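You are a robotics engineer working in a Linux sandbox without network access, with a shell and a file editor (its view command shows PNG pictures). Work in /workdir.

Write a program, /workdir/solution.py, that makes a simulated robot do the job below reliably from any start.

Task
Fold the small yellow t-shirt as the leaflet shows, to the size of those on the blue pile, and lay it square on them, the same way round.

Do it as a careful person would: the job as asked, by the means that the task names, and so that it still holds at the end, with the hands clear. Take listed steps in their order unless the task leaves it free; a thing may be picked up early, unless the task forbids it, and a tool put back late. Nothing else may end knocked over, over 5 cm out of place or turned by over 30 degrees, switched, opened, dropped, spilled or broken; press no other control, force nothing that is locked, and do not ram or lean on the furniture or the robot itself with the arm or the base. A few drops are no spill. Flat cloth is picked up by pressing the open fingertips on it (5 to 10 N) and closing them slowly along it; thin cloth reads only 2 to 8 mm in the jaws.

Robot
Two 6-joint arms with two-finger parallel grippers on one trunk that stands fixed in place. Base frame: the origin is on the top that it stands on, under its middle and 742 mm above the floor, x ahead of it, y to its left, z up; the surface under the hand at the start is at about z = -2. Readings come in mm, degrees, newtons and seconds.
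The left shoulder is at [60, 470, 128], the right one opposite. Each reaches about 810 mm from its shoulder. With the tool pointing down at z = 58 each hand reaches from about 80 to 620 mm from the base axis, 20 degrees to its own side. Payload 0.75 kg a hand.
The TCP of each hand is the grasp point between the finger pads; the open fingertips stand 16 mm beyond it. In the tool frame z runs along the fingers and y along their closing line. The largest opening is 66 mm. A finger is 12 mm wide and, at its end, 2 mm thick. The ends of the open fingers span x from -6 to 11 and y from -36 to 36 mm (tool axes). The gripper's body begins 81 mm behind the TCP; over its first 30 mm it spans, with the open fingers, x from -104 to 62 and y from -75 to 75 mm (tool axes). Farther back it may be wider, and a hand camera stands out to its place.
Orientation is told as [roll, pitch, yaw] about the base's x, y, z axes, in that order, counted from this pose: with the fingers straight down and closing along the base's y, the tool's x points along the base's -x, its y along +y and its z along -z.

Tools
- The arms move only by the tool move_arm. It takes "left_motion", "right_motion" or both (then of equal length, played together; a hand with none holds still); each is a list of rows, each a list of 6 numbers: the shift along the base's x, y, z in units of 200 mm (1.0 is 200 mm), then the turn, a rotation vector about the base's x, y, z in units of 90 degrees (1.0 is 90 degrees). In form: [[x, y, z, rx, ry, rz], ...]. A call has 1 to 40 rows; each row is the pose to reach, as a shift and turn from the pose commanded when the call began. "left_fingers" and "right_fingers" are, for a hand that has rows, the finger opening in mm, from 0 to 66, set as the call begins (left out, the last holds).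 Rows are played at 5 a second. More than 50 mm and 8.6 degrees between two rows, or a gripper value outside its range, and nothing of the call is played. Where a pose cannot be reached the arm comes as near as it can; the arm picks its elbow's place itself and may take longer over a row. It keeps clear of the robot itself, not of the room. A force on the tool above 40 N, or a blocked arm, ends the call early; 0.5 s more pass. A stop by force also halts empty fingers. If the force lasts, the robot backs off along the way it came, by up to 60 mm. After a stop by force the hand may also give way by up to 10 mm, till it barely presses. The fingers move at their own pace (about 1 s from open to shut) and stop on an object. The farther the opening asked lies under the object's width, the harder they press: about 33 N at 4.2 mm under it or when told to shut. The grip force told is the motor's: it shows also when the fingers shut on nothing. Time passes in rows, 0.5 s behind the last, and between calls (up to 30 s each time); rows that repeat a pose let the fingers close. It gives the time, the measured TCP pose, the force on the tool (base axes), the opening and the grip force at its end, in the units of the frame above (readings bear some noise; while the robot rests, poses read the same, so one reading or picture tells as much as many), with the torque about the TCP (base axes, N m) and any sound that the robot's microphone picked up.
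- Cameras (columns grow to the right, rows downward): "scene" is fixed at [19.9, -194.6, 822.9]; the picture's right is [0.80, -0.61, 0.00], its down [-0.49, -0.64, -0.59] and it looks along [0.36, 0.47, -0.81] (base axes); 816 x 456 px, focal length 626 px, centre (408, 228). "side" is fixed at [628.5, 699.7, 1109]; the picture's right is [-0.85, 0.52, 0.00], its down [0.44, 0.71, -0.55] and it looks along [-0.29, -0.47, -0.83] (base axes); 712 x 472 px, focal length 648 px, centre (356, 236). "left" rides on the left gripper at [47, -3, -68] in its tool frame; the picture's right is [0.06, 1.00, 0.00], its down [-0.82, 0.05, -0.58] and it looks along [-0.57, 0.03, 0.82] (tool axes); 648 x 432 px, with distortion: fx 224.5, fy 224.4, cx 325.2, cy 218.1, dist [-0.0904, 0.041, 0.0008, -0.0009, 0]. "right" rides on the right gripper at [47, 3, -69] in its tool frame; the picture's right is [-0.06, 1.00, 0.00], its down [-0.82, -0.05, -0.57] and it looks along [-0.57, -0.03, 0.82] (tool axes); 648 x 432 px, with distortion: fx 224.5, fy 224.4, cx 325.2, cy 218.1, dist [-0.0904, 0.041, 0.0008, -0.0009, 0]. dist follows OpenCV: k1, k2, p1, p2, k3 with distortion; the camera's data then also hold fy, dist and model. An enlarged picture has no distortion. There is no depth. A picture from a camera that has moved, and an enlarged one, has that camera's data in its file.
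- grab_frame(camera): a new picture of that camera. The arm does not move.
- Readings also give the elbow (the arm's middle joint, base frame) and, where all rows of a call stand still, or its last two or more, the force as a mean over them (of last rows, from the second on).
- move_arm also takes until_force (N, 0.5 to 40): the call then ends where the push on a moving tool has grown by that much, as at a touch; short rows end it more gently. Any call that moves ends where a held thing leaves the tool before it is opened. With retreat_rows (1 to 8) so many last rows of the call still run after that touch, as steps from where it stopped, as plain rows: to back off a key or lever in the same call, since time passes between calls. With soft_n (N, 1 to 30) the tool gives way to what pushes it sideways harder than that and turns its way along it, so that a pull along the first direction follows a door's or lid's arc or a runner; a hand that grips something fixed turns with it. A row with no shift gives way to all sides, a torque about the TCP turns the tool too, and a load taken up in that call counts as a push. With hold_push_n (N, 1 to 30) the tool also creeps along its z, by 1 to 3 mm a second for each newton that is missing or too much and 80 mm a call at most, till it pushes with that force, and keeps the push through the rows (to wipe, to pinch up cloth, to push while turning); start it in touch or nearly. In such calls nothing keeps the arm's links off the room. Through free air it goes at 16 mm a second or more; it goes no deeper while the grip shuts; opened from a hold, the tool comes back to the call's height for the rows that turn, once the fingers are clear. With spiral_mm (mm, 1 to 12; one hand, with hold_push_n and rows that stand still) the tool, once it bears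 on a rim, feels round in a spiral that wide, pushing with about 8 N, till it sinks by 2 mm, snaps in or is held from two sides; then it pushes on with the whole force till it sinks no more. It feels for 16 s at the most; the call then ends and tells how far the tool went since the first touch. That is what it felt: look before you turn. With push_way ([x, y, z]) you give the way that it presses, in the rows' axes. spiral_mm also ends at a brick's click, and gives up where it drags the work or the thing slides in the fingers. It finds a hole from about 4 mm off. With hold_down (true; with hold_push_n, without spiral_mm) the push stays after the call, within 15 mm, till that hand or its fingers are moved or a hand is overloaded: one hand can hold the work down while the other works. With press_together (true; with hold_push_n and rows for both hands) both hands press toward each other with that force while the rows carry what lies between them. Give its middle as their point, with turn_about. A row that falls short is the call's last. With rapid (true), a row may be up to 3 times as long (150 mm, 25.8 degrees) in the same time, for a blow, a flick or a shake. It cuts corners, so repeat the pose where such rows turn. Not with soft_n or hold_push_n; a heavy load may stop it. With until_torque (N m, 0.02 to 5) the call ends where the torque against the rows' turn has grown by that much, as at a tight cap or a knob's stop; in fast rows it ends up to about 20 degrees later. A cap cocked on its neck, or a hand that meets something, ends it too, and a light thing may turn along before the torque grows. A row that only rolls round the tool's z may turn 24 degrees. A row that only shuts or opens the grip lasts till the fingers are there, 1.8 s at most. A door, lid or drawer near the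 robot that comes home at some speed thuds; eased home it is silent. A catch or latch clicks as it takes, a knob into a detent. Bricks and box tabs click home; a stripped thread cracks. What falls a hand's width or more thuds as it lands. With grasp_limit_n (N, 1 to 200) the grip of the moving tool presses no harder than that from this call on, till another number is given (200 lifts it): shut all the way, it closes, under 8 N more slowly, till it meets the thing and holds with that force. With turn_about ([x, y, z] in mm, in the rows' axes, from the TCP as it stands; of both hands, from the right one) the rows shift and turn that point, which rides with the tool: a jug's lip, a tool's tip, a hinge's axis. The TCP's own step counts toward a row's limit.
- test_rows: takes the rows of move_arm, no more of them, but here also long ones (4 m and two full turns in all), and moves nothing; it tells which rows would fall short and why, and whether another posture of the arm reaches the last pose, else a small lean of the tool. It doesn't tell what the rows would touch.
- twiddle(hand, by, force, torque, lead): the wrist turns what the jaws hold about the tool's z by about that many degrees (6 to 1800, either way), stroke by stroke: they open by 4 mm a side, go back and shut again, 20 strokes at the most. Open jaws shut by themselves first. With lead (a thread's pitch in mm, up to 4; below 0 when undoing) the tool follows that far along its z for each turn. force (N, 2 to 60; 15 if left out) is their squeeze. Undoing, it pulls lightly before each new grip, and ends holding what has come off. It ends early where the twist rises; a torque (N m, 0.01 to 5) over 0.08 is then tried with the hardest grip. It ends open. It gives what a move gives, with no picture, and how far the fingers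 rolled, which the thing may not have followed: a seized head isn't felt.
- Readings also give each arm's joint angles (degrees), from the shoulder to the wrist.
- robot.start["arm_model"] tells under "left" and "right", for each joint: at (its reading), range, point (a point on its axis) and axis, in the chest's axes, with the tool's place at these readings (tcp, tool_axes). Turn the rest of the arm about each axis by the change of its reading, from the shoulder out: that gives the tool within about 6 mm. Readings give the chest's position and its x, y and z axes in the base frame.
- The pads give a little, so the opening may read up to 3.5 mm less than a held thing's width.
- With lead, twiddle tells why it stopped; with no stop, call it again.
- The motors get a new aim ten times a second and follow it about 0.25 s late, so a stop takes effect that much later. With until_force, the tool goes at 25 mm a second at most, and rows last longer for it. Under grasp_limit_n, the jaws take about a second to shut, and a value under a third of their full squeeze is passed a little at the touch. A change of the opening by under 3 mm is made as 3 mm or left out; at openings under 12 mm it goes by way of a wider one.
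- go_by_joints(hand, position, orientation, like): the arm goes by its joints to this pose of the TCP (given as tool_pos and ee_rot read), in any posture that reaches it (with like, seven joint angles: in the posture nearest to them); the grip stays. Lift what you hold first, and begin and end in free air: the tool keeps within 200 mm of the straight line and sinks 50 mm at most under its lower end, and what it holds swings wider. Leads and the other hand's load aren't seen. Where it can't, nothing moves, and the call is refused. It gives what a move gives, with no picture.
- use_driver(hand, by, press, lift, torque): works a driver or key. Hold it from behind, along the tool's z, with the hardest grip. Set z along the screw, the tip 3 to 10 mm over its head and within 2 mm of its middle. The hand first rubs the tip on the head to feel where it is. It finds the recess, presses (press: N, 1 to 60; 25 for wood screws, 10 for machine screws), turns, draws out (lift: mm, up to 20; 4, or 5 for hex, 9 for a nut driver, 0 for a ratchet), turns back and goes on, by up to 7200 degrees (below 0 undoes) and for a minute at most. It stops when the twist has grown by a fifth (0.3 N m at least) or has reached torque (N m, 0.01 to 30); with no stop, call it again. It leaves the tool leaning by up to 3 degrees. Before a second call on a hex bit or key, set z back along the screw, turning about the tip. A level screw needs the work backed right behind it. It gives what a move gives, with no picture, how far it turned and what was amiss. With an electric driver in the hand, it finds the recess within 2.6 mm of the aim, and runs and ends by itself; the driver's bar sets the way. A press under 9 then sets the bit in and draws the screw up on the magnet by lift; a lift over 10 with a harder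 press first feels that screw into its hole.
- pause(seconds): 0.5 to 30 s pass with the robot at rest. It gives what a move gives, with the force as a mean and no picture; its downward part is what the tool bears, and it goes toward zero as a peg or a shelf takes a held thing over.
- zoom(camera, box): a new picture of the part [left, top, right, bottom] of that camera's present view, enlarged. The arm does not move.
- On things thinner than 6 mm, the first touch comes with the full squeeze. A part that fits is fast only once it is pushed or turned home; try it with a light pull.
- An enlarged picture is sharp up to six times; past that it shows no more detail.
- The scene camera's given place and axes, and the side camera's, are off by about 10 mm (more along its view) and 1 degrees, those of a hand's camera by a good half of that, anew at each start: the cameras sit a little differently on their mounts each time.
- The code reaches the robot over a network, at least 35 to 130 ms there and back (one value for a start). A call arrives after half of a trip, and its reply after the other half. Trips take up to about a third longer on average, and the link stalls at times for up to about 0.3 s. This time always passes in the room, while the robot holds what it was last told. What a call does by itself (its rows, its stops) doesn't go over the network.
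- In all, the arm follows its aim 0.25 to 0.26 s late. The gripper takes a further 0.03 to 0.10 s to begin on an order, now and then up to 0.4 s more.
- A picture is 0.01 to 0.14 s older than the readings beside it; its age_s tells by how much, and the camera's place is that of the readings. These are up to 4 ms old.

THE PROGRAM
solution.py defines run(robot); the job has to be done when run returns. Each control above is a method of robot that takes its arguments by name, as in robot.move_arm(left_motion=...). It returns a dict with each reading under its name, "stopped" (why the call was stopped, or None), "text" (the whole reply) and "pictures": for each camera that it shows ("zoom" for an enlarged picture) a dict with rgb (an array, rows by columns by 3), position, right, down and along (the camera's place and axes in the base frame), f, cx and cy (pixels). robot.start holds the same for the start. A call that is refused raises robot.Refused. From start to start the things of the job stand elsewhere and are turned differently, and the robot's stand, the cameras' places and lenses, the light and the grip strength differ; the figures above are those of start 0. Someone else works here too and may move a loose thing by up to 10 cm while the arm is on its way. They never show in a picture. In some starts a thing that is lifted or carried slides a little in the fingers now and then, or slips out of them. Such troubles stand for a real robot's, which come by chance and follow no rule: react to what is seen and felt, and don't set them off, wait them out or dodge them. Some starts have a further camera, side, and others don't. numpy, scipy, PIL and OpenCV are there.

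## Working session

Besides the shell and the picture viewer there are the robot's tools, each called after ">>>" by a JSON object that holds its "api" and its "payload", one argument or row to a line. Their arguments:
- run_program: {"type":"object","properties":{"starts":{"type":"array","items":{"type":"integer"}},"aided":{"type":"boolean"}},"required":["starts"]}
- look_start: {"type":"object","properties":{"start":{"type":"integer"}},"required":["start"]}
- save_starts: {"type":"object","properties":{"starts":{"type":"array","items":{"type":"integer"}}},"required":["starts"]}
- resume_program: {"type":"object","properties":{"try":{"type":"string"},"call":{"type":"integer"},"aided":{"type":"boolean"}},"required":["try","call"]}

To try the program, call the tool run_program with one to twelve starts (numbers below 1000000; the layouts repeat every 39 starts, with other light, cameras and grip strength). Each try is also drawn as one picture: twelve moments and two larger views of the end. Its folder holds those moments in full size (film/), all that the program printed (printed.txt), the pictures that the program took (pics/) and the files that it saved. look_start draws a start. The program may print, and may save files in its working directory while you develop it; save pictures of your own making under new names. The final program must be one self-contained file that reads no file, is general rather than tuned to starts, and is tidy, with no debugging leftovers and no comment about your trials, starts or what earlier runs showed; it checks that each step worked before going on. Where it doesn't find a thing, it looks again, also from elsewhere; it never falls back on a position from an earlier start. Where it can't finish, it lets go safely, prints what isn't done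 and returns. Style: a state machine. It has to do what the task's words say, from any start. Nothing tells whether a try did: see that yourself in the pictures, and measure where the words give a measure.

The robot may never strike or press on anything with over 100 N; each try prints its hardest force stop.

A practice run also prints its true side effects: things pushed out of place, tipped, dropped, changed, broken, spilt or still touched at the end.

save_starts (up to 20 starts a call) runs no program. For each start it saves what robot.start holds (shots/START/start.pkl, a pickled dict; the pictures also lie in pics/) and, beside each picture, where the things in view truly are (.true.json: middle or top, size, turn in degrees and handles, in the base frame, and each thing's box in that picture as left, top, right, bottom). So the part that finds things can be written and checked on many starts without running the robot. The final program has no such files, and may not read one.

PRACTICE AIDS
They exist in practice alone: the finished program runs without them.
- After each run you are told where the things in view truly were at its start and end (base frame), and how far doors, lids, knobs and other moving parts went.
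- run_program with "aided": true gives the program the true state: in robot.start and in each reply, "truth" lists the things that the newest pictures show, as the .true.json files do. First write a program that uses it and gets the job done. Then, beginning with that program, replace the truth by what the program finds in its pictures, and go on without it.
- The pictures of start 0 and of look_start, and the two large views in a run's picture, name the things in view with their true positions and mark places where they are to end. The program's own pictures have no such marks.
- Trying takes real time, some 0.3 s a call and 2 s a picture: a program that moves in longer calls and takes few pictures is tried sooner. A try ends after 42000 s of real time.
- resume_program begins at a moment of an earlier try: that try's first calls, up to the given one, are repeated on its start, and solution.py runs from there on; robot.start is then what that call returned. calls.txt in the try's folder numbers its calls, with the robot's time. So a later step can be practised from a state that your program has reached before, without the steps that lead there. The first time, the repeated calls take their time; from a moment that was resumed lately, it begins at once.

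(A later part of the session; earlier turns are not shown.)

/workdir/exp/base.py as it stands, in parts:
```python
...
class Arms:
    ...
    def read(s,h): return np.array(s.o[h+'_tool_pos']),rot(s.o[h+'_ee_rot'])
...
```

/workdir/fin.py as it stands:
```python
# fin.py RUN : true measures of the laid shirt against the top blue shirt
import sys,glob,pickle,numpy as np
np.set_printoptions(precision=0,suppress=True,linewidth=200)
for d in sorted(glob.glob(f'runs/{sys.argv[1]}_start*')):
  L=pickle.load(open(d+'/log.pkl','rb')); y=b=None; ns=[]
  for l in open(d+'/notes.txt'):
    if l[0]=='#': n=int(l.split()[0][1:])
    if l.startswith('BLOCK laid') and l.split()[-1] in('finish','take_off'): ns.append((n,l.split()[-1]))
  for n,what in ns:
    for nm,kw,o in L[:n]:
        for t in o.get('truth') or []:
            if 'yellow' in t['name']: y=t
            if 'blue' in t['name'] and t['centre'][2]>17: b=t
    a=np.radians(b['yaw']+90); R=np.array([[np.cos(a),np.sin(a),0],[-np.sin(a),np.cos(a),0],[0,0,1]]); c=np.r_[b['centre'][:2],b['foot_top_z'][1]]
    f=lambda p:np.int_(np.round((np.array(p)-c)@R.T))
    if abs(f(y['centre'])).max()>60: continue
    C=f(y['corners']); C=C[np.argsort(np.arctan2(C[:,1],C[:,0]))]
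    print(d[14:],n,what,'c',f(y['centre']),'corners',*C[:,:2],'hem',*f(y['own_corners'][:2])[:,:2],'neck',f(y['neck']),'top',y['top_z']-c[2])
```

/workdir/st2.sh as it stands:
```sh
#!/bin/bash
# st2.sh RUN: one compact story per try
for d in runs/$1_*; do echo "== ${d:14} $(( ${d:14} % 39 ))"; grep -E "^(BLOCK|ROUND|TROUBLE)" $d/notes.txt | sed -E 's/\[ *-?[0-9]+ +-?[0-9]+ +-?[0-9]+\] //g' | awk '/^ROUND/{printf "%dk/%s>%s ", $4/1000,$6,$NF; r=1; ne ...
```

>>> {"api": "run_program", "payload": {
  "starts": [1567,1569,1575,1594,1597,1591,1574,1585,1588,1592,1593,1595],
  "aided": true
}}

```text
start 1567: the program ran to its end; ended at 815 s after 533 calls; force stops 0; side effects: none; picture: runs/027_start1567/film.png
truly, at the start (base frame, mm): small yellow t-shirt middle [195.0, 42.0, 14.0], its own corners (two of the hem, then the upper outer ends) [[152.0, 7.0, -5.0], [197.0, 49.0, -6.0], [242.0, -10.0, -6.0], [124.0, 143.0, -6.0]], the middle of its top edge [230.0, 88.0, -6.0], 22% lying open; leaflet middle [447.0, 73.0, 125.0], turned -103.0 degrees; folded blue t-shirt middle [89.0, -189.0, 24.0], turned -77.0 degrees; folded blue t-shirt middle [92.0, -193.0, 3.0], turned -79.0 degrees
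truly, at the end (base frame, mm): small yellow t-shirt middle [76.0, -187.0, 46.0], its own corners (two of the hem, then the upper outer ends) [[168.0, -128.0, 44.0], [181.0, -205.0, 44.0], [113.0, -241.0, 43.0], [85.0, -94.0, 42.0]], the middle of its top edge [176.0, -148.0, 40.0], 28% lying open; folded blue t-shirt middle [89.0, -188.0, 24.0], turned -76.0 degrees; folded blue t-shirt middle [92.0, -190.0, 3.0], turned -78.0 degrees; leaflet middle [452.0, 72.0, 125.0], turned -102.0 degrees
The shirt lies folded on the pile.

start 1569: the program ran to its end; ended at 319 s after 224 calls; force stops 0; side effects: none; picture: runs/027_start1569/film.png
truly, at the start (base frame, mm): small yellow t-shirt middle [87.0, -149.0, 13.0], its own corners (two of the hem, then the upper outer ends) [[140.0, -133.0, -5.0], [82.0, -154.0, -7.0], [63.0, -83.0, -7.0], [115.0, -269.0, -7.0]], the middle of its top edge [37.0, -178.0, -7.0], 22% lying open; folded blue t-shirt middle [193.0, 184.0, 23.0], turned 114.0 degrees; folded blue t-shirt middle [191.0, 193.0, 2.0], turned 111.0 degrees
truly, at the end (base frame, mm): small yellow t-shirt middle [203.0, 199.0, 47.0], its own corners (two of the hem, then the upper outer ends) [[139.0, 93.0, 35.0], [112.0, 157.0, 47.0], [212.0, 157.0, 67.0], [143.0, 248.0, 41.0]], the middle of its top edge [125.0, 141.0, 37.0], 24% lying open; folded blue t-shirt middle [193.0, 185.0, 23.0], turned 114.0 degrees; folded blue t-shirt middle [191.0, 194.0, 2.0], turned 111.0 degrees
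The shirt lies folded on the pile.

start 1575: the program ran to its end; ended at 916 s after 629 calls; force stops 0; side effects: kid tee is still touched; picture: runs/027_start1575/film.png
truly, at the start (base frame, mm): small yellow t-shirt middle [247.0, 179.0, 18.0], its own corners (two of the hem, then the upper outer ends) [[199.0, 151.0, -1.0], [250.0, 186.0, -2.0], [286.0, 121.0, -3.0], [191.0, 289.0, -2.0]], the middle of its top edge [289.0, 219.0, -2.0], 22% lying open; folded blue t-shirt middle [268.0, -182.0, 27.0], turned -120.0 degrees; folded blue t-shirt middle [261.0, -184.0, 6.0], turned -123.0 degrees; leaflet middle [535.0, 255.0, 129.0], turned -90.0 degrees
truly, at the end (base frame, mm): small yellow t-shirt middle [244.0, 76.0, 5.0], its own corners (two of the hem, then the upper outer ends) [[457.0, 140.0, 31.0], [433.0, 66.0, 33.0], [110.0, 59.0, 3.0], [133.0, 105.0, 5.0]], the middle of its top edge [53.0, 70.0, -2.0], 47% lying open; folded blue t-shirt middle [268.0, -182.0, 27.0], turned -120.0 degrees; folded blue t-shirt middle [261.0, -184.0, 6.0], turned -123.0 degrees; leaflet middle [535.0, 253.0, 129.0], turned -88.0 degrees
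Not done: the sides are not folded in

start 1594: the program ran to its end; ended at 915 s after 612 calls; force stops 0; side effects: kid tee on the floor; picture: runs/027_start1594/film.png
truly, at the start (base frame, mm): small yellow t-shirt middle [184.0, -98.0, 22.0], its own corners (two of the hem, then the upper outer ends) [[226.0, -62.0, 3.0], [182.0, -105.0, 1.0], [135.0, -48.0, 1.0], [259.0, -196.0, 1.0]], the middle of its top edge [150.0, -145.0, 2.0], 22% lying open; folded blue t-shirt middle [256.0, 143.0, 31.0], turned 92.0 degrees; folded blue t-shirt middle [256.0, 154.0, 10.0], turned 89.0 degrees
truly, at the end (base frame, mm): small yellow t-shirt middle [431.0, -118.0, -722.0], its own corners (two of the hem, then the upper outer ends) [[574.0, -128.0, -732.0], [417.0, -20.0, -724.0], [401.0, -315.0, -734.0], [406.0, 27.0, -739.0]], the middle of its top edge [399.0, -196.0, -739.0], 32% lying open; folded blue t-shirt middle [256.0, 143.0, 31.0], turned 91.0 degrees; folded blue t-shirt middle [256.0, 154.0, 10.0], turned 89.0 degrees
assess: the shirt is not found
assess: the shirt is not found
assess: the shirt is not found
assess: the shirt is not found
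assess: the shirt is not found
assess: the shirt is not found
assess: the shirt is not found
assess: the shirt is not found
Not done: the shirt is not spread out

start 1597: the program ran to its end; ended at 273 s after 173 calls; force stops 0; side effects: none; picture: runs/027_start1597/film.png
truly, at the start (base frame, mm): small yellow t-shirt middle [172.0, -42.0, 18.0], its own corners (two of the hem, then the upper outer ends) [[227.0, -35.0, -1.0], [166.0, -46.0, -3.0], [159.0, 27.0, -3.0], [179.0, -165.0, -3.0]], the middle of its top edge [117.0, -62.0, -2.0], 22% lying open; folded blue t-shirt middle [272.0, 250.0, 27.0], turned 78.0 degrees; folded blue t-shirt middle [276.0, 261.0, 6.0], turned 75.0 degrees
truly, at the end (base frame, mm): small yellow t-shirt middle [280.0, 250.0, 50.0], its own corners (two of the hem, then the upper outer ends) [[179.0, 228.0, 49.0], [191.0, 281.0, 46.0], [228.0, 289.0, 53.0], [263.0, 305.0, 47.0]], the middle of its top edge [177.0, 259.0, 45.0], 25% lying open; folded blue t-shirt middle [272.0, 250.0, 27.0], turned 78.0 degrees; folded blue t-shirt middle [276.0, 261.0, 6.0], turned 75.0 degrees
The shirt lies folded on the pile.

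start 1591: the program ran to its end; ended at 871 s after 580 calls; force stops 0; side effects: none; picture: runs/027_start1591/film.png
truly, at the start (base frame, mm): small yellow t-shirt middle [190.0, 87.0, 19.0], its own corners (two of the hem, then the upper outer ends) [[142.0, 60.0, 0.0], [194.0, 93.0, -2.0], [228.0, 28.0, -2.0], [137.0, 198.0, -2.0]], the middle of its top edge [233.0, 126.0, -1.0], 22% lying open; leaflet middle [574.0, 99.0, 129.0], turned -97.0 degrees; folded blue t-shirt middle [171.0, -151.0, 28.0], turned -96.0 degrees; folded blue t-shirt middle [169.0, -165.0, 7.0], turned -98.0 degrees
truly, at the end (base frame, mm): small yellow t-shirt middle [312.0, 289.0, 12.0], its own corners (two of the hem, then the upper outer ends) [[267.0, 114.0, -1.0], [238.0, 183.0, -2.0], [386.0, 296.0, -2.0], [256.0, 301.0, 14.0]], the middle of its top edge [381.0, 431.0, 29.0], 41% lying open; folded blue t-shirt middle [171.0, -151.0, 28.0], turned -96.0 degrees; folded blue t-shirt middle [169.0, -165.0, 7.0], turned -98.0 degrees
Not done: the shirt is not spread out

start 1574: the program ran to its end; ended at 364 s after 271 calls; force stops 0; side effects: none; picture: runs/027_start1574/film.png
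truly, at the start (base frame, mm): small yellow t-shirt middle [214.0, 26.0, 20.0], its own corners (two of the hem, then the upper outer ends) [[163.0, 3.0, 1.0], [218.0, 32.0, 0.0], [247.0, -36.0, -1.0], [170.0, 142.0, 0.0]], the middle of its top edge [260.0, 62.0, 0.0], 22% lying open; leaflet middle [533.0, 58.0, 131.0], turned -76.0 degrees; folded blue t-shirt middle [159.0, -246.0, 29.0], turned -107.0 degrees; folded blue t-shirt middle [155.0, -255.0, 8.0], turned -109.0 degrees
truly, at the end (base frame, mm): small yellow t-shirt middle [151.0, -252.0, 52.0], its own corners (two of the hem, then the upper outer ends) [[265.0, -248.0, 47.0], [234.0, -295.0, 49.0], [147.0, -276.0, 49.0], [199.0, -198.0, 49.0]], the middle of its top edge [237.0, -275.0, 52.0], 25% lying open; folded blue t-shirt middle [159.0, -247.0, 29.0], turned -107.0 degrees; folded blue t-shirt middle [155.0, -255.0, 8.0], turned -109.0 degrees
The shirt lies folded on the pile.

start 1585: the program ran to its end; ended at 359 s after 249 calls; force stops 0; side effects: none; picture: runs/027_start1585/film.png
truly, at the start (base frame, mm): small yellow t-shirt middle [235.0, 50.0, 15.0], its own corners (two of the hem, then the upper outer ends) [[181.0, 35.0, -4.0], [240.0, 55.0, -5.0], [258.0, -17.0, -6.0], [210.0, 170.0, -5.0]], the middle of its top edge [286.0, 77.0, -5.0], 22% lying open; leaflet middle [527.0, 52.0, 126.0], turned -100.0 degrees; folded blue t-shirt middle [67.0, -225.0, 24.0], turned -70.0 degrees; folded blue t-shirt middle [70.0, -227.0, 3.0], turned -72.0 degrees
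truly, at the end (base frame, mm): small yellow t-shirt middle [58.0, -228.0, 48.0], its own corners (two of the hem, then the upper outer ends) [[135.0, -161.0, 46.0], [150.0, -223.0, 43.0], [77.0, -228.0, 40.0], [69.0, -169.0, 50.0]], the middle of its top edge [149.0, -178.0, 36.0], 26% lying open; folded blue t-shirt middle [68.0, -225.0, 24.0], turned -70.0 degrees; folded blue t-shirt middle [71.0, -227.0, 3.0], turned -73.0 degrees
The shirt lies folded on the pile.

start 1588: the program ran to its end; ended at 887 s after 597 calls; force stops 0; side effects: none; picture: runs/027_start1588/film.png
truly, at the start (base frame, mm): small yellow t-shirt middle [281.0, 108.0, 17.0], its own corners (two of the hem, then the upper outer ends) [[226.0, 102.0, -2.0], [287.0, 112.0, -3.0], [293.0, 39.0, -4.0], [275.0, 231.0, -3.0]], the middle of its top edge [335.0, 127.0, -3.0], 22% lying open; leaflet middle [572.0, 37.0, 128.0], turned -102.0 degrees; folded blue t-shirt middle [92.0, -214.0, 26.0], turned -94.0 degrees; folded blue t-shirt middle [90.0, -224.0, 5.0], turned -96.0 degrees
truly, at the end (base frame, mm): small yellow t-shirt middle [327.0, 243.0, 12.0], its own corners (two of the hem, then the upper outer ends) [[285.0, 146.0, -3.0], [365.0, 41.0, -2.0], [229.0, 204.0, 4.0], [315.0, 270.0, -4.0]], the middle of its top edge [309.0, 431.0, -1.0], 36% lying open; folded blue t-shirt middle [92.0, -215.0, 26.0], turned -94.0 degrees; folded blue t-shirt middle [90.0, -225.0, 5.0], turned -97.0 degrees
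lay_by_hem: stopped in row 14 (left hand): the held thing left the tool; the commanded pose 
Not done: the shirt is not spread out

start 1592: the program ran to its end; ended at 499 s after 326 calls; force stops 0; side effects: none; picture: runs/027_start1592/film.png
truly, at the start (base frame, mm): small yellow t-shirt middle [190.0, 125.0, 20.0], its own corners (two of the hem, then the upper outer ends) [[134.0, 124.0, 1.0], [196.0, 129.0, 0.0], [195.0, 55.0, -1.0], [196.0, 248.0, 0.0]], the middle of its top edge [246.0, 139.0, 0.0], 22% lying open; leaflet middle [567.0, 0.0, 131.0], turned -108.0 degrees; folded blue t-shirt middle [107.0, -200.0, 29.0], turned -99.0 degrees; folded blue t-shirt middle [104.0, -213.0, 8.0], turned -101.0 degrees
truly, at the end (base frame, mm): small yellow t-shirt middle [100.0, -196.0, 53.0], its own corners (two of the hem, then the upper outer ends) [[217.0, -181.0, 54.0], [171.0, -255.0, 51.0], [102.0, -238.0, 44.0], [130.0, -157.0, 57.0]], the middle of its top edge [201.0, -198.0, 47.0], 26% lying open; folded blue t-shirt middle [107.0, -201.0, 29.0], turned -99.0 degrees; folded blue t-shirt middle [104.0, -213.0, 8.0], turned -101.0 degrees
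The shirt lies folded on the pile.

start 1593: the program ran to its end; ended at 894 s after 591 calls; force stops 0; side effects: none; picture: runs/027_start1593/film.png
truly, at the start (base frame, mm): small yellow t-shirt middle [248.0, -10.0, 21.0], its own corners (two of the hem, then the upper outer ends) [[193.0, -22.0, 2.0], [253.0, -5.0, 1.0], [267.0, -78.0, 0.0], [229.0, 111.0, 1.0]], the middle of its top edge [300.0, 14.0, 1.0], 22% lying open; leaflet middle [500.0, 145.0, 132.0], turned -84.0 degrees; folded blue t-shirt middle [45.0, -247.0, 30.0], turned -80.0 degrees; folded blue t-shirt middle [47.0, -249.0, 9.0], turned -83.0 degrees
truly, at the end (base frame, mm): small yellow t-shirt middle [257.0, 46.0, 10.0], its own corners (two of the hem, then the upper outer ends) [[184.0, -47.0, 0.0], [189.0, -194.0, 3.0], [430.0, -54.0, 4.0], [179.0, 265.0, 31.0]], the middle of its top edge [352.0, 185.0, 1.0], 59% lying open; folded blue t-shirt middle [42.0, -251.0, 30.0], turned -79.0 degrees; leaflet middle [504.0, 147.0, 132.0], turned -83.0 degrees; folded blue t-shirt middle [33.0, -256.0, 9.0], turned -79.0 degrees
carry_to_pile: the right hand did not get there
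carry_to_pile: the left hand did not get there
Not done: the shirt is not spread out

start 1595: the program ran to its end; ended at 900 s after 568 calls; force stops 1, the hardest at 45 N; side effects: none; picture: runs/027_start1595/film.png
truly, at the start (base frame, mm): small yellow t-shirt middle [245.0, 14.0, 16.0], its own corners (two of the hem, then the upper outer ends) [[191.0, 3.0, -3.0], [251.0, 19.0, -4.0], [263.0, -54.0, -5.0], [230.0, 136.0, -4.0]], the middle of its top edge [298.0, 37.0, -4.0], 22% lying open; folded blue t-shirt middle [222.0, -237.0, 25.0], turned -114.0 degrees; folded blue t-shirt middle [216.0, -242.0, 4.0], turned -116.0 degrees; leaflet middle [569.0, -35.0, 127.0], turned -80.0 degrees
truly, at the end (base frame, mm): small yellow t-shirt middle [243.0, 168.0, 1.0], its own corners (two of the hem, then the upper outer ends) [[416.0, 257.0, 6.0], [258.0, 398.0, 0.0], [380.0, 122.0, -5.0], [254.0, -36.0, -4.0]], the middle of its top edge [157.0, 1.0, -4.0], 53% lying open; folded blue t-shirt middle [222.0, -238.0, 25.0], turned -114.0 degrees; folded blue t-shirt middle [216.0, -242.0, 4.0], turned -116.0 degrees
Not done: the shirt is not spread out
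```

```bash
cd /workdir && ./st2.sh 027 2>&1 | cut -c1-420; python3 fin.py 027
```

```text
== 1567 7
29k/0.0>rope 65k/0.0>ends 89k/0.4>ends 106k/0.97>hem 138k/0.96>fold_side 
   packet [315 177] -177.2 [222 182   2   2] carry_to_pile
   laid [ 14 -15] 7.2 [200 187   9   9] collar 2 [53] uncurl
   laid [ 14 -14] 6.6 [201 185   9   9] collar 2 [51] take_off
28k/0.07>rope 37k/0.72>rope 59k/0.19>ends 56k/0.68>hem 66k/0.9>ends 61k/0.55>hem 109k/0.93>sleeves 95k/0.99>hem 136k/0.98>assess 139k/0.98>fold_side 
   packet [326 174] -173.9 [233 183   2   5] carry_to_pile
   laid [-1  1] 0.2 [220 192   1   4] collar 18 [47] uncurl
   laid [-1  1] -0.7 [218 192   2   5] collar 12 [40] finish
== 1569 9
31k/0.0>rope 63k/0.0>ends 91k/0.5>ends 99k/0.88>hem 133k/0.97>assess 138k/0.96>fold_side 
   packet [176 -26] -27.3 [219 167   4   4] carry_to_pile
   laid [-2 -9] 2.3 [218 175   1   4] collar 4 [46] uncurl
   laid [-1 -3] -1.9 [212 171   2   7] collar 18 [47] finish
== 1574 14
30k/0.0>rope 66k/0.0>ends 93k/0.31>ends 108k/0.99>hem 136k/0.98>fold_side 
   packet [329  -5] 177.2 [230 175   5   4] carry_to_pile
   laid [  3 -19] 4.1 [210 177   1   4] collar -8 [51] uncurl
   laid [  3 -18] 3.2 [216 178   2   4] collar 2 [43] square_up
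   laid [ 3 -4] -0.3 [215 177   3   5] collar 0 [43] finish
== 1575 15
30k/0.0>rope 60k/0.0>ends 94k/0.46>ends 100k/0.9>hem 137k/0.98>fold_side 
   packet [318 156] 176.2 [227 184  14   5] assess
41k/0.94>rope 53k/0.0>ends 56k/0.71>hem 114k/0.89>sleeves 93k/0.48>ends 87k/0.73>ends 59k/0.0>rope 60k/0.0>ends 88k/0.44>ends 103k/0.99>hem 135k/0.98>turn_over 56k/0.0>ends 88k/0.24>ends 85k/0.75>hem 122k/0.88>sleeves 101k/0.97>hem 117k/0.89>sleeves 89k/0.99>hem 136k/0.96>fold_side 70k/0.0>finish 
== 1585 25
30k/0.0>rope 71k/0.0>ends 93k/0.49>ends 107k/0.98>hem 139k/0.98>fold_side 
   packet [329 110] 172.4 [232 176   4   4] carry_to_pile
   laid [-1 -9] 4.3 [215 187   2   5] collar 6 [57] uncurl
   laid [-1 -8] 3.9 [218 187   2   5] collar 0 [43] square_up
   laid [-1 -2] 1.3 [214 187   3   8] collar 2 [44] finish
== 1588 28
29k/0.0>rope 35k/0.36>rope 51k/0.0>ends 87k/0.52>ends 62k/0.05>ends 50k/0.0>rope 56k/0.0>ends 116k/0.54>ends 111k/0.88>hem 
   TROUBLE hem stopped in row 14 (left hand): the held thing left the tool; the commanded pose is now the measured one 
74k/0.0>ends 98k/0.69>rope 61k/0.0>ends 97k/0.7>ends 107k/0.8>hem 136k/0.95>turn_over 80k/0.59>ends 106k/0.98>hem 135k/0.93>fold_side 
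   packet [327 136] 176.9 [232 180   3   7] carry_to_pile
   laid [15  2] -1.2 [206 196   4   6] collar -40 [69] uncurl
   laid [16  2] -2.4 [205 197   8   8] collar 22 [60] take_off
55k/0.0>ends 78k/0.05>ends 58k/0.65>hem 118k/0.95>hem 120k/0.97>rope 52k/0.04>finish 
== 1591 31
29k/0.0>rope 64k/0.0>ends 93k/0.36>ends 105k/0.99>hem 132k/0.94>sleeves 94k/0.97>hem 136k/0.93>fold_side 71k/0.0>ends 66k/0.71>hem 123k/0.75>turn_over 61k/0.88>ends 89k/0.51>ends 102k/1.0>hem 136k/0.98>fold_side 70k/0.0>ends 63k/0.66>hem 62k/0.8>rope 45k/0.0>rope 51k/0.0>ends 90k/0.84>turn_over 59k/0.76>ends 62k/0.65>hem 65k/0.56>rope 46k/0.43>rope 42k/0.0>rope 56k/0.0>finish 
== 1592 32
29k/0.0>rope 61k/0.0>rope 48k/0.46>rope 54k/0.24>ends 101k/0.57>ends 87k/0.76>hem 124k/0.97>sleeves 97k/0.99>hem 132k/0.97>fold_side 
   packet [327 108] 174.4 [224 178   2   3] carry_to_pile
   laid [ 6 -6] 2.9 [211 190   2   7] collar 26 [46] uncurl
   laid [ 6 -8] 3.3 [210 190   2   8] collar 16 [45] square_up
   laid [0 0] 0.3 [214 188   3  12] collar 14 [42] finish
== 1593 33
30k/0.0>rope 60k/0.0>ends 102k/0.55>ends 110k/0.96>hem 140k/0.89>fold_side 
   packet [327 105] 167.1 [240 181   4   3] carry_to_pile
   TROUBLE carry_to_pile the right hand did not get there 
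18k/0.0>rope 49k/0.54>rope 59k/0.0>ends 98k/0.99>turn_over 48k/0.0>ends 99k/0.99>hem 138k/0.98>fold_side 
   packet [315 125] 177.0 [231 175   3   8] carry_to_pile
   TROUBLE carry_to_pile the left hand did not get there 
18k/0.0>rope 44k/0.68>rope 58k/0.0>ends 63k/0.71>hem 62k/0.47>ends 111k/0.99>turn_over 69k/0.68>ends 88k/0.51>ends 107k/0.99>hem 143k/0.94>turn_over 64k/0.0>ends 91k/0.51>finish 
== 1594 34
30k/0.0>rope 61k/0.0>ends 103k/0.98>hem 133k/0.89>fold_side 
   packet [ 221 -100] -2.4 [227 179   6  12] carry_to_pile
   laid [ 0 -8] 2.5 [215 188   6   8] collar 34 [50] uncurl
   laid [ 0 -6] 0.5 [216 186   4   9] collar 32 [50] take_off
52k/0.0>ends 80k/0.68>hem 125k/0.92>sleeves 90k/0.99>hem 133k/0.97>sleeves 76k/0.23>ends 91k/0.64>ends 97k/0.83>hem 129k/0.89>rope 48k/0.52>rope 58k/0.0>ends 93k/0.62>ends 103k/0.99>hem 139k/0.95>turn_over 69k/0.0>ends 100k/0.36>ends 101k/0.99>hem 137k/0.94>fold_side 71k/0.0>ends 
   TROUBLE assess the shirt is not found 
   TROUBLE assess the shirt is not found 
   TROUBLE assess the shirt is not found 
   TROUBLE assess the shirt is not found 
   TROUBLE assess the shirt is not found 
   TROUBLE assess the shirt is not found 
   TROUBLE assess the shirt is not found 
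   TROUBLE assess the shirt is not found 
== 1595 35
29k/0.0>rope 54k/0.05>ends 74k/0.14>ends 64k/0.23>ends 109k/0.99>hem 133k/0.94>fold_side 
   packet [325 100] 171.2 [235 170   5  15] carry_to_pile
   laid [2 0] -1.9 [224 174   4   4] collar 40 [67] uncurl
   laid [ 1 -1] -1.9 [219 173   3   3] collar 36 [46] take_off
53k/0.0>rope 56k/0.0>ends 76k/0.71>hem 61k/0.72>ends 88k/0.57>ends 103k/0.98>turn_over 64k/0.29>ends 88k/0.53>ends 104k/0.99>hem 135k/0.97>fold_side 
   packet [331  39] -172.8 [233 170   3   7] carry_to_pile
   laid [ 2 -4] -0.9 [214 170   1   2] collar 10 [46] uncurl
   laid [ 1 -1] -3.5 [217 169   1   3] collar -4 [45] square_up
   laid [ 1 -2] -3.3 [215 167   2   3] collar -4 [45] take_off
49k/0.01>ends 74k/0.09>finish 
== 1597 37
29k/0.0>rope 52k/0.0>ends 107k/0.9>hem 143k/0.98>fold_side 
   packet [244 -19] -2.3 [232 180   2   4] carry_to_pile
   laid [ 12 -14] 7.5 [214 178   2   4] collar 10 [42] uncurl
   laid [ 11 -14] 7.2 [213 179   2   5] collar 0 [40] square_up
   laid [ 1 -3] 2.8 [214 174   2   3] collar -2 [41] finish
1567 222 take_off c [-6 -4 15] corners [ -90 -100] [117 -73] [ 85 101] [-89  74] hem [89 46] [ 91 -20] neck [87  7  6] top 43.0
1567 507 finish c [-12   4  12] corners [-106  -89] [ 90 -94] [89 96] [-111   94] hem [91 39] [ 85 -39] neck [94 18  6] top 32.0
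1569 223 finish c [-15  -9  14] corners [ -99 -102] [ 91 -77] [76 78] [-110   74] hem [87 62] [85 -7] neck [80 13  4] top 41.0
1574 245 finish c [-6 -7 12] corners [-109  -86] [ 94 -85] [87 85] [-98  78] hem [102  30] [ 86 -24] neck [83 -4 12] top 36.0
1585 223 finish c [-10   1  13] corners [-98 -90] [ 96 -87] [80 91] [-114   75] hem [85 37] [ 78 -26] neck [92 16  1] top 36.0
1588 469 take_off c [-2 -1 15] corners [-85 -93] [109 -86] [92 89] [-88  91] hem [83 30] [ 73 -46] neck [96 12 13] top 42.0
1592 300 finish c [-8  4 14] corners [-110  -73] [ 96 -84] [107  90] [-103   86] hem [106  37] [ 72 -43] neck [92 18  8] top 35.0
1594 174 take_off c [-11  -4  14] corners [-94 -94] [ 91 -94] [86 96] [-111   79] hem [84 79] [ 94 -49] neck [93 32  5] top 45.0
1595 234 take_off c [-12  -5  14] corners [-111  -85] [  77 -101] [84 80] [-103   80] hem [87 23] [ 70 -76] neck [91  4  4] top 38.0
1595 511 take_off c [ -6 -10  13] corners [-107  -83] [ 95 -89] [83 80] [-105   67] hem [89 21] [ 68 -25] neck [ 95 -10   4] top 37.0
1597 172 finish c [-8 -2 13] corners [-100  -84] [ 91 -82] [90 86] [-108   83] hem [86 41] [ 86 -13] neck [95 11  8] top 36.0
```

```bash
cd /workdir && cat om.py; python3 - <<'EOF'
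import cv2,numpy as np,glob
ims=[]
for s,n in ((1567,222),(1567,507),(1569,223),(1574,245),(1585,223),(1588,469),(1592,300),(1594,174),(1595,234),(1595,511),(1597,172)):
    f=glob.glob(f'runs/027_start{s}/c{n:03d}_*.png')[0]; im=cv2.imread(f)[0:230,190:460]; im=cv2.resize(im,None,fx=1.7,fy=1.7,interpolation=cv2.INTER_CUBIC); cv2.putText(im,f'{s}/{n}',(3,15),0,.6,(0,0,255)); ims.append(im)
ims.append(ims[0]*0)
cv2.imwrite('v/a.png',np.vstack([np.hstack(ims[i:i+4]) for i in range(0,12,4)]))
EOF
```

```text
# om.py RUN COLS W start/n,n ... : mosaics
import sys,cv2,numpy as np,os,glob
run,cols,W=sys.argv[1],int(sys.argv[2]),int(sys.argv[3]); ims=[]
for a in sys.argv[4:]:
    s,ns=a.split('/'); d=f'runs/{run}_start{s}'; have=sorted(int(f.split('/o')[-1][:-4]) for f in glob.glob(d+'/o[0-9]*.png'))
    ns=[n for n in have if int(ns.split('-')[0])<=n<=int(ns.split('-')[1])] if '-' in ns else map(int,ns.split(','))
    for n in ns:
        im=cv2.imread(f'{d}/o{n:03d}.png'); im=cv2.resize(im,(W,W*440//620),interpolation=cv2.INTER_AREA); cv2.putText(im,f'{s}/{n}',(2,12),0,.45,(0,0,255),1); ims.append(im)
while len(ims)%cols: ims.append(ims[0]*0)
cv2.imwrite(os.environ.get('O','v/a.png'),np.vstack([np.hstack(ims[i:i+cols]) for i in range(0,len(ims),cols)]))
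```

View /workdir/v/a.png

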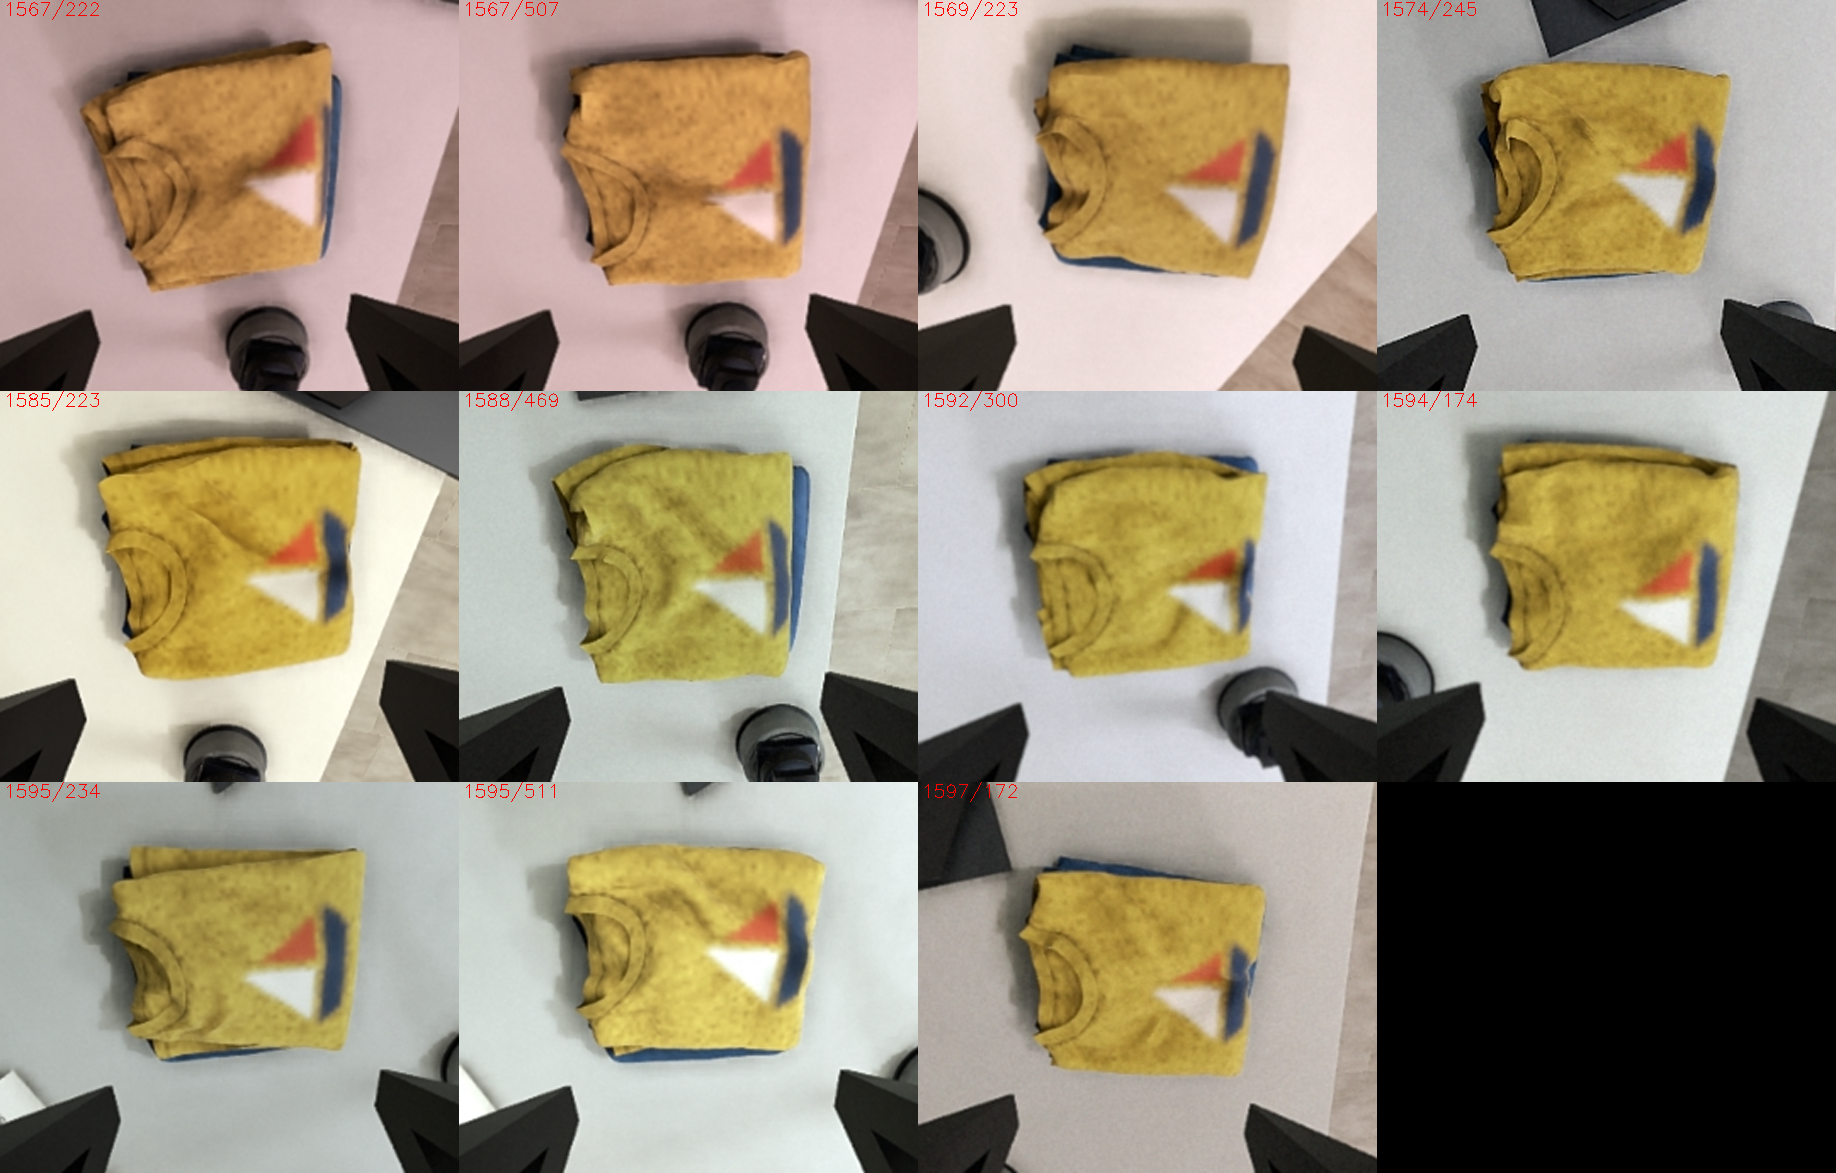

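```bash
cd /workdir && for r in 023 024 025 026 027; do python3 fin.py $r; done > /tmp/fin.txt; python3 - <<'EOF'
import re,numpy as np,glob
for l in open('/tmp/fin.txt'):
    x=[float(v) for v in re.findall(r'-?\d+\.?\d*',l)]
    if len(x)<20: continue
    s,n=int(x[0]),int(x[1]); c=np.reshape(x[5:13],(4,2)); d=glob.glob(f'/workdir/runs/02*_start{s}')[0]
    T=open(d+'/notes.txt').read(); T=T[:T.index('BLOCK laid',T.index(f'#{n} pic'))+200]; col=re.findall(r'collar (-?\d+)',T)[-1]; T=T[T.rindex('-> fold_side')-100:]
    print(d[-13:-10],s,s%39,l.split()[2],'area',re.findall(r'area (\d\d\d)',T)[0],'neck-mid %4.0f'%(x[18]-c[1:3,1].mean()),'collar',col,'necks',re.findall(r'\] neck (\S+)\n',T))
EOF
for s in 1591 1575 1594; do echo $s; grep -E "NOTE side|fold_side|slide" runs/027_start$s/notes.txt | cut -c1-150; done
```

```text
023 1404 0 take_off area 133 neck-mid   24 collar 20 necks ['-14.0', 'None', 'None', 'None', '-24.0']
023 1406 2 take_off area 138 neck-mid  -88 collar 42 necks ['16.0', 'None', 'None', 'None']
023 1414 10 take_off area 138 neck-mid   22 collar 20 necks ['-16.0', '-14.0', '-16.0', '-20.0']
023 1422 18 take_off area 134 neck-mid    3 collar -8 necks ['-4.0', '-16.0', '-14.0', 'None']
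023 1422 18 take_off area 127 neck-mid    0 collar 4 necks ['2.0', '-6.0', '4.0', '8.0']
023 1426 22 take_off area 134 neck-mid  -90 collar -16 necks ['-6.0', 'None', 'None']
023 1428 24 finish area 135 neck-mid   15 collar 18 necks ['0.0', '-4.0', '-4.0', '2.0']
023 1430 26 finish area 134 neck-mid    6 collar 18 necks ['0.0', 'None', '4.0', 'None']
023 1438 34 take_off area 132 neck-mid  -18 collar -16 necks ['12.0', 'None', '12.0', 'None']
024 1443 0 finish area 140 neck-mid   -2 collar -4 necks ['-2.0', '-10.0', '-6.0', '-8.0', '-16.0']
024 1444 1 take_off area 134 neck-mid    6 collar 34 necks ['2.0', '-4.0', '-6.0', '-8.0']
024 1444 1 take_off area 134 neck-mid    9 collar 28 necks ['-6.0', '-12.0', '-14.0']
024 1445 2 take_off area 135 neck-mid   -0 collar -10 necks ['None', 'None', 'None', 'None']
024 1445 2 take_off area 139 neck-mid   -8 collar 2 necks ['None', 'None', 'None', 'None']
024 1448 5 take_off area 132 neck-mid    0 collar 34 necks ['2.0', '0.0', 'None', '-14.0']
024 1448 5 take_off area 136 neck-mid   16 collar 20 necks ['-6.0', '-8.0', '-16.0', '-14.0']
024 1451 8 take_off area 134 neck-mid  -10 collar 16 necks ['-4.0', 'None', 'None', '-14.0']
024 1452 9 take_off area 131 neck-mid   32 collar 26 necks ['-2.0', 'None', 'None', 'None']
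024 1455 12 take_off area 143 neck-mid   -9 collar 0 necks ['-4.0', '-10.0', '-12.0', 'None']
024 1459 16 finish area 135 neck-mid    5 collar 10 necks ['None', 'None', 'None', 'None']
024 1459 16 finish area 133 neck-mid   -6 collar -4 necks ['None', 'None', 'None', 'None']
024 1463 20 take_off area 138 neck-mid    6 collar 6 necks ['6.0', '8.0', '-4.0', '-10.0']
024 1463 20 take_off area 134 neck-mid  -12 collar -26 necks ['2.0', '-6.0', '-4.0', '-4.0']
024 1467 24 take_off area 137 neck-mid  -14 collar 4 necks ['None', '-4.0', '-10.0', '-2.0']
025 1486 4 finish area 136 neck-mid    8 collar 6 necks ['-6.0', '-4.0', '-12.0', '-2.0']
025 1492 10 finish area 140 neck-mid  -10 collar 14 necks ['2.0', '0.0', '4.0', '4.0']
025 1493 11 take_off area 138 neck-mid   15 collar 20 necks ['-10.0', '-18.0', '-10.0', '-12.0']
025 1495 13 finish area 138 neck-mid    0 collar -4 necks ['-2.0', '-2.0', '0.0']
025 1495 13 finish area 135 neck-mid    6 collar 4 necks ['-8.0', '-18.0', '-12.0', '-8.0']
025 1499 17 finish area 136 neck-mid  -16 collar -10 necks ['10.0', 'None', 'None', 'None']
025 1499 17 finish area 135 neck-mid    4 collar 6 necks ['0.0', 'None', 'None', 'None']
025 1504 22 finish area 140 neck-mid    2 collar -10 necks ['2.0', '-2.0', '-4.0']
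025 1516 34 take_off area 133 neck-mid   -3 collar -2 necks ['None', 'None', 'None', 'None']
025 1520 38 finish area 137 neck-mid   14 collar 12 necks ['-10.0', '-14.0', '-12.0', '-10.0']
026 1521 0 finish area 134 neck-mid    2 collar 4 necks ['None', '-20.0', '-2.0', '-4.0', '-6.0']
026 1523 2 finish area 139 neck-mid    8 collar 4 necks ['None', 'None', 'None', 'None']
026 1524 3 finish area 138 neck-mid   -4 collar -18 necks ['8.0', '-4.0', '-6.0', '-6.0']
026 1528 7 take_off area 137 neck-mid    3 collar -4 necks ['0.0', '-10.0', '-2.0', '6.0', '0.0']
026 1529 8 finish area 135 neck-mid    6 collar 10 necks ['-6.0', '-12.0', 'None', '-14.0', '-16.0']
026 1530 9 take_off area 126 neck-mid   36 collar 44 necks ['None', 'None', 'None', 'None']
026 1530 9 take_off area 130 neck-mid   26 collar 36 necks ['None', 'None', 'None', 'None']
026 1548 27 finish area 139 neck-mid   -4 collar -4 necks ['-2.0', '-4.0', '2.0', '-2.0']
026 1550 29 finish area 134 neck-mid  -13 collar -12 necks ['-2.0', 'None', 'None']
026 1552 31 finish area 131 neck-mid  -19 collar -6 necks ['24.0', '10.0', '10.0', '12.0']
026 1555 34 take_off area 127 neck-mid   28 collar 40 necks ['-10.0', '-14.0', '-12.0', '-14.0']
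027 1567 7 take_off area 138 neck-mid   -7 collar 2 necks ['0.0', '-6.0', '-2.0', '-10.0']
027 1567 7 finish area 139 neck-mid   17 collar 12 necks ['-2.0', '-24.0', '-16.0', '-20.0', '-22.0']
027 1569 9 finish area 138 neck-mid   12 collar 18 necks ['None', 'None', 'None', 'None']
027 1574 14 finish area 136 neck-mid   -4 collar 0 necks ['2.0', '0.0', '0.0', '-2.0']
027 1585 25 finish area 139 neck-mid   14 collar 2 necks ['2.0', '2.0', '-2.0', '0.0']
027 1588 28 take_off area 135 neck-mid   10 collar 22 necks ['-6.0', 'None', 'None', '-18.0']
027 1592 32 finish area 132 neck-mid   15 collar 14 necks ['4.0', '-2.0', '-8.0', '2.0']
027 1594 34 take_off area 133 neck-mid   31 collar 32 necks ['4.0', '-20.0', 'None', '-22.0']
027 1595 35 take_off area 133 neck-mid   14 collar 36 necks ['-4.0', '-12.0', '-14.0', 'None']
027 1595 35 take_off area 135 neck-mid   -6 collar -4 necks ['2.0', '-8.0', '-4.0']
027 1597 37 finish area 143 neck-mid    9 collar -2 necks ['-8.0', '-10.0', 'None', '-10.0']
1591
ROUND 7 area 136503 like 0.93 len [432.9 188.4] print False -> fold_side
NOTE side [1] [86 87 86 86 86 89 89] [-148 -150 -157 -156 -211 -201 -160] [ -7 429] neck -10.0
NOTE slide [425 235] -164 to [439 228] -154
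NOTE side [1] [87 80 84 86 85 85 83] [-142 -150 -150 -154 -232 -218 -152] [-12 431] neck -28.0
NOTE side [ 1 -1] [85 81 87 88 86 87 85] [ -89  -86  -84  -87 -123 -127  -90] [ -9 427] neck -20.0
NOTE side [ 1 -1] [79 77 82 85 84 86 84] [-80 -82 -84 -83 -85 -88 -87] [ -8 428] neck -24.0
ROUND 14 area 136977 like 0.98 len [430.3 208.2] print False -> fold_side
NOTE side [1] [83 86 87 88 87 87 89] [-152 -153 -156 -160 -197 -205 -161] [ -4 429] neck -14.0
NOTE slide [423 243] -164 to [446 221] -154
NOTE side [1] [85 85 86 89 86 86 82] [-153 -153 -153 -156 -219 -231 -156] [ -5 424] neck -22.0
NOTE side [ 1 -1] [78 80 82 84 81 80 77] [ -81  -82  -81  -80 -115 -134  -98] [ -8 430] neck -26.0
NOTE side [ 1 -1] [77 78 79 83 82 84 82] [-80 -79 -81 -81 -83 -87 -90] [ -6 428] neck -20.0
1575
ROUND 5 area 137196 like 0.98 len [431.8 199.6] print False -> fold_side
NOTE side [1] [97 92 86 89 87 85 90] [-152 -156 -156 -155 -202 -198 -161] [ -2 425] neck -2.0
NOTE slide [457 122] 179 to [458 108] 189
NOTE side [1] [93 88 87 87 90 87 71] [-150 -154 -157 -152 -228 -204 -135] [ -1 418] neck -14.0
NOTE slide [458 110] 190 to [416 257] 210
NOTE side [1] [103  91  90  89  91  89  81] [-161 -161 -160 -150 -212 -182 -126] [-10 429] neck -6.0
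NOTE side [ 1 -1] [93 87 87 88 90 89 81] [-86 -88 -88 -88 -89 -88 -93] [-11 431] neck -10.0
NOTE slide [417 268] 212 to [375 218] 187
NOTE side [ 1 -1] [86 87 90 91 90 88 79] [-90 -88 -87 -87 -91 -89 -96] [-10 423] neck -12.0
NOTE slide [386 230] 191 to [429 129] 176
NOTE side [ 1 -1] [87 87 87 87 88 98 88] [ -86  -86  -87  -87  -91 -107  -86] [ -6 437] neck -2.0
NOTE slide [433 136] 177 to [513 136] 177
ROUND 24 area 136687 like 0.96 len [435.1 181.9] print False -> fold_side
NOTE side [1] [89 87 90 88 87 90 92] [-155 -157 -159 -159 -207 -206 -159] [ -3 425] neck -6.0
NOTE slide [457 128] 179 to [466  82] 184
NOTE side [1] [68 86 88 89 88 89 89] [-157 -157 -158 -161 -219 -210 -130] [ -8 414] neck -10.0
NOTE slide [460  80] 182 to [461  89] 187
NOTE side [1] [70 87 86 90 91 90 84] [-155 -157 -159 -164 -220 -211 -132] [-15 417] neck -14.0
NOTE side [ 1 -1] [71 85 81 83 84 83 79] [-88 -86 -84 -83 -82 -83 -83] [-21 415] neck -18.0
1594
ROUND 4 area 133789 like 0.89 len [417.3 257.7] print False -> fold_side
NOTE side [1] [ 94  84  84  84  92 101 105] [-131 -149 -151 -155 -199 -197 -161] [ -8 429] neck 4.0
NOTE slide [ 37 -95] -11 to [ 59 -39] -16
NOTE side [1] [80 86 89 89 87 88 91] [-140 -150 -157 -164 -206 -206 -146] [ -5 426] neck -20.0
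NOTE side [ 1 -1] [84 83 79 84 84 86 89] [-59 -70 -82 -85 -85 -85 -85] [-11 427] neck None
NOTE slide [ 50 -34] -11 to [  47 -159] 4
NOTE side [ 1 -1] [87 80 83 86 86 86 85] [-70 -68 -81 -85 -86 -86 -87] [ -4 423] neck -22.0
NOTE slide [  51 -148] 4 to [  19 -124] 4
ROUND 22 area 137853 like 0.94 len [433.9 227.2] print False -> fold_side
NOTE side [1] [90 86 85 85 85 88 91] [-153 -148 -153 -160 -207 -211 -161] [ -5 434] neck -16.0
NOTE slide [  38 -100] -7 to [ 67 -43] -12
NOTE side [1] [70 85 88 85 85 88 90] [-145 -148 -154 -158 -211 -210 -144] [ -9 421] neck None
NOTE side [ 1 -1] [75 84 88 87 87 88 87] [-88 -85 -88 -85 -87 -88 -88] [ -4 425] neck -20.0
```

```bash
cd /workdir && grep -B14 -A3 "TROUBLE" runs/027_start1593/notes.txt | cut -c1-330; grep "^places" runs/027_start1593/notes.txt | tail -1 | cut -c200-500
```

```text
NOTE slide [465  63] 167 to [513  63] 167
#181 268.7s/1546 rows 6 l:[292 418 263] F[ 1.8 -0.2  1.9] w65.9/0 r:[  40 -234  351] F[-0.1  1.7  2.9] w65.5/0 
#182 pic right
NOTE pile [  37 -248    9] [  45 -247   10] [  47 -249    7] [215 176   3   4]
#183 270.6s/1548 rows 6 l:[235 222 362] F[-1.4  2.9 -3.5] w65.9/0 r:[ 226 -165  364] F[-1.6 -2.8 -4.5] w65.5/0 
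#184 pic left
#185 pic right
  truth own [[154, 200, 8], [141, 130, 13], [192, 110, 19], [217, 164, 20]] neck [108.0, 147.0, 1.0] open 0.29 top 41.0 {}
BLOCK packet [327 105] 167.1 [240 181   4   3] carry_to_pile
#186 275.5s/1554 rows 15 l:[179 199  51] F[ 0.2 -1.   2.1] w65.9/0 r:[126  88  41] F[0.3 1.2 0.9] w65.5/0 
#187 277.0s/1568 rows 4 l:[179 198  13] F[0.1 2.2 9. ] w65.9/0 r:[127  97   8] F[ 0.7  0.8 14.7] w65.5/0 
#188 279.2s/1613 rows 1 l:[178 197  12] F[-0.6  0.4  7.3] w7.8/22 r:[132  95   9] F[1.9 4.8 8.6] w8.6/23 
#189 285.5s/1751 rows 32 l:[-102 -204  209] F[ 0.4 -5.4  0.9] w6.9/20 r:[ -82 -323  214] F[ 0.4  3.3 -2. ] w7.6/21 
   !! left hand out of reach, approached as far as the arm can: row 28 (row 28: the arm would meet the other arm; short by 5.0 mm and 0.0 degrees)
TROUBLE carry_to_pile the right hand did not get there 
#190 286.7s/1780 rows 1 r:[ -82 -325  213] F[ 0.7  0.6 -1.7] w29.6/0 
#191 287.5s/1798 rows 3 r:[ -82 -325  213] F[-0.9 -0.4 -1.2] w29.6/0 
   !! right hand out of reach, approached as far as the arm can: row 1 (row 1: the arm would meet the other arm; short by 19.0 mm and 0.0 degrees)
--
#352 544.4s/3194 rows 6 l:[240 220 367] F[-1.9  2.5 -3. ] w65.9/0 r:[ 226 -165  359] F[-1.9 -2.9 -3.6] w65.9/0 
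#353 pic left
#354 pic right
  truth own [[119, 149, 12], [132, 96, 17], [166, 89, 15], [172, 159, 13]] neck [98.0, 139.0, 1.0] open 0.27 top 41.0 {}
BLOCK packet [315 125] 177.0 [231 175   3   8] carry_to_pile
#355 548.4s/3199 rows 10 l:[126 195  50] F[ 0.4 -0.7  0.9] w65.9/0 r:[122  76  41] F[-0.2  0.7  1.9] w65.9/0 
#356 550.0s/3211 rows 4 l:[127 187  12] F[ 0.7 -0.6  2.3] w65.9/0 r:[113  77   6] F[ 2.3 -7.2 16.6] w65.9/1 
#357 551.0s/3221 rows 1 l:[127 186  12] F[-1.   3.2 13.6] w65.9/0 
#358 556.6s/3302 rows 1 l:[127 185  12] F[-0.7 -3.6  9.5] w9.4/23 r:[114  76   6] F[1.6 5.2 8.3] w7.3/10 
#359 562.8s/3364 rows 28 l:[-100 -205  195] F[ 0.5  3.4 -0.9] w8.4/20 r:[ -78 -320  216] F[0.2 3.2 0.7] w4.8/23 
#360 563.6s/3373 rows 1 l:[-100 -205  197] F[ 0.9  6.1 -1.5] w8.4/20 r:[ -78 -317  205] F[0.4 1.3 1.5] w4.8/23 
#361 564.4s/3383 rows 1 r:[ -78 -315  202] F[0.8 1.  1.3] w4.8/22 
#362 565.4s/3397 rows 18 l:[ -94 -204  195] F[ 0.9  3.9 -0.3] w8.4/20 r:[ -65 -319  197] F[-0.3  1.6 -2. ] w4.8/23 
   !! left hand out of reach, approached as far as the arm can: row 2 (row 2: the arm would meet the other arm; short by 8.0 mm and 0.0 degrees)
TROUBLE carry_to_pile the left hand did not get there 
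#363 566.4s/3408 rows 1 r:[ -65 -320  197] F[ 0.1  0.7 -1.8] w29.8/0 
#364 567.2s/3414 rows 3 r:[ -65 -320  197] F[-0.3  0.2 -2.3] w29.8/0 
   !! right hand out of reach, approached as far as the arm can: row 1 (row 1: the arm would meet the other arm; short by 18.0 mm and 0.0 degrees)
47267148136), 'right': np.float64(-1.545208155424973)} pile [  37.3 -247.5] 10 [215.2 175.8   3.6   4.5  32.2] leaflet (array([511.1, 135.1]), -1)
```

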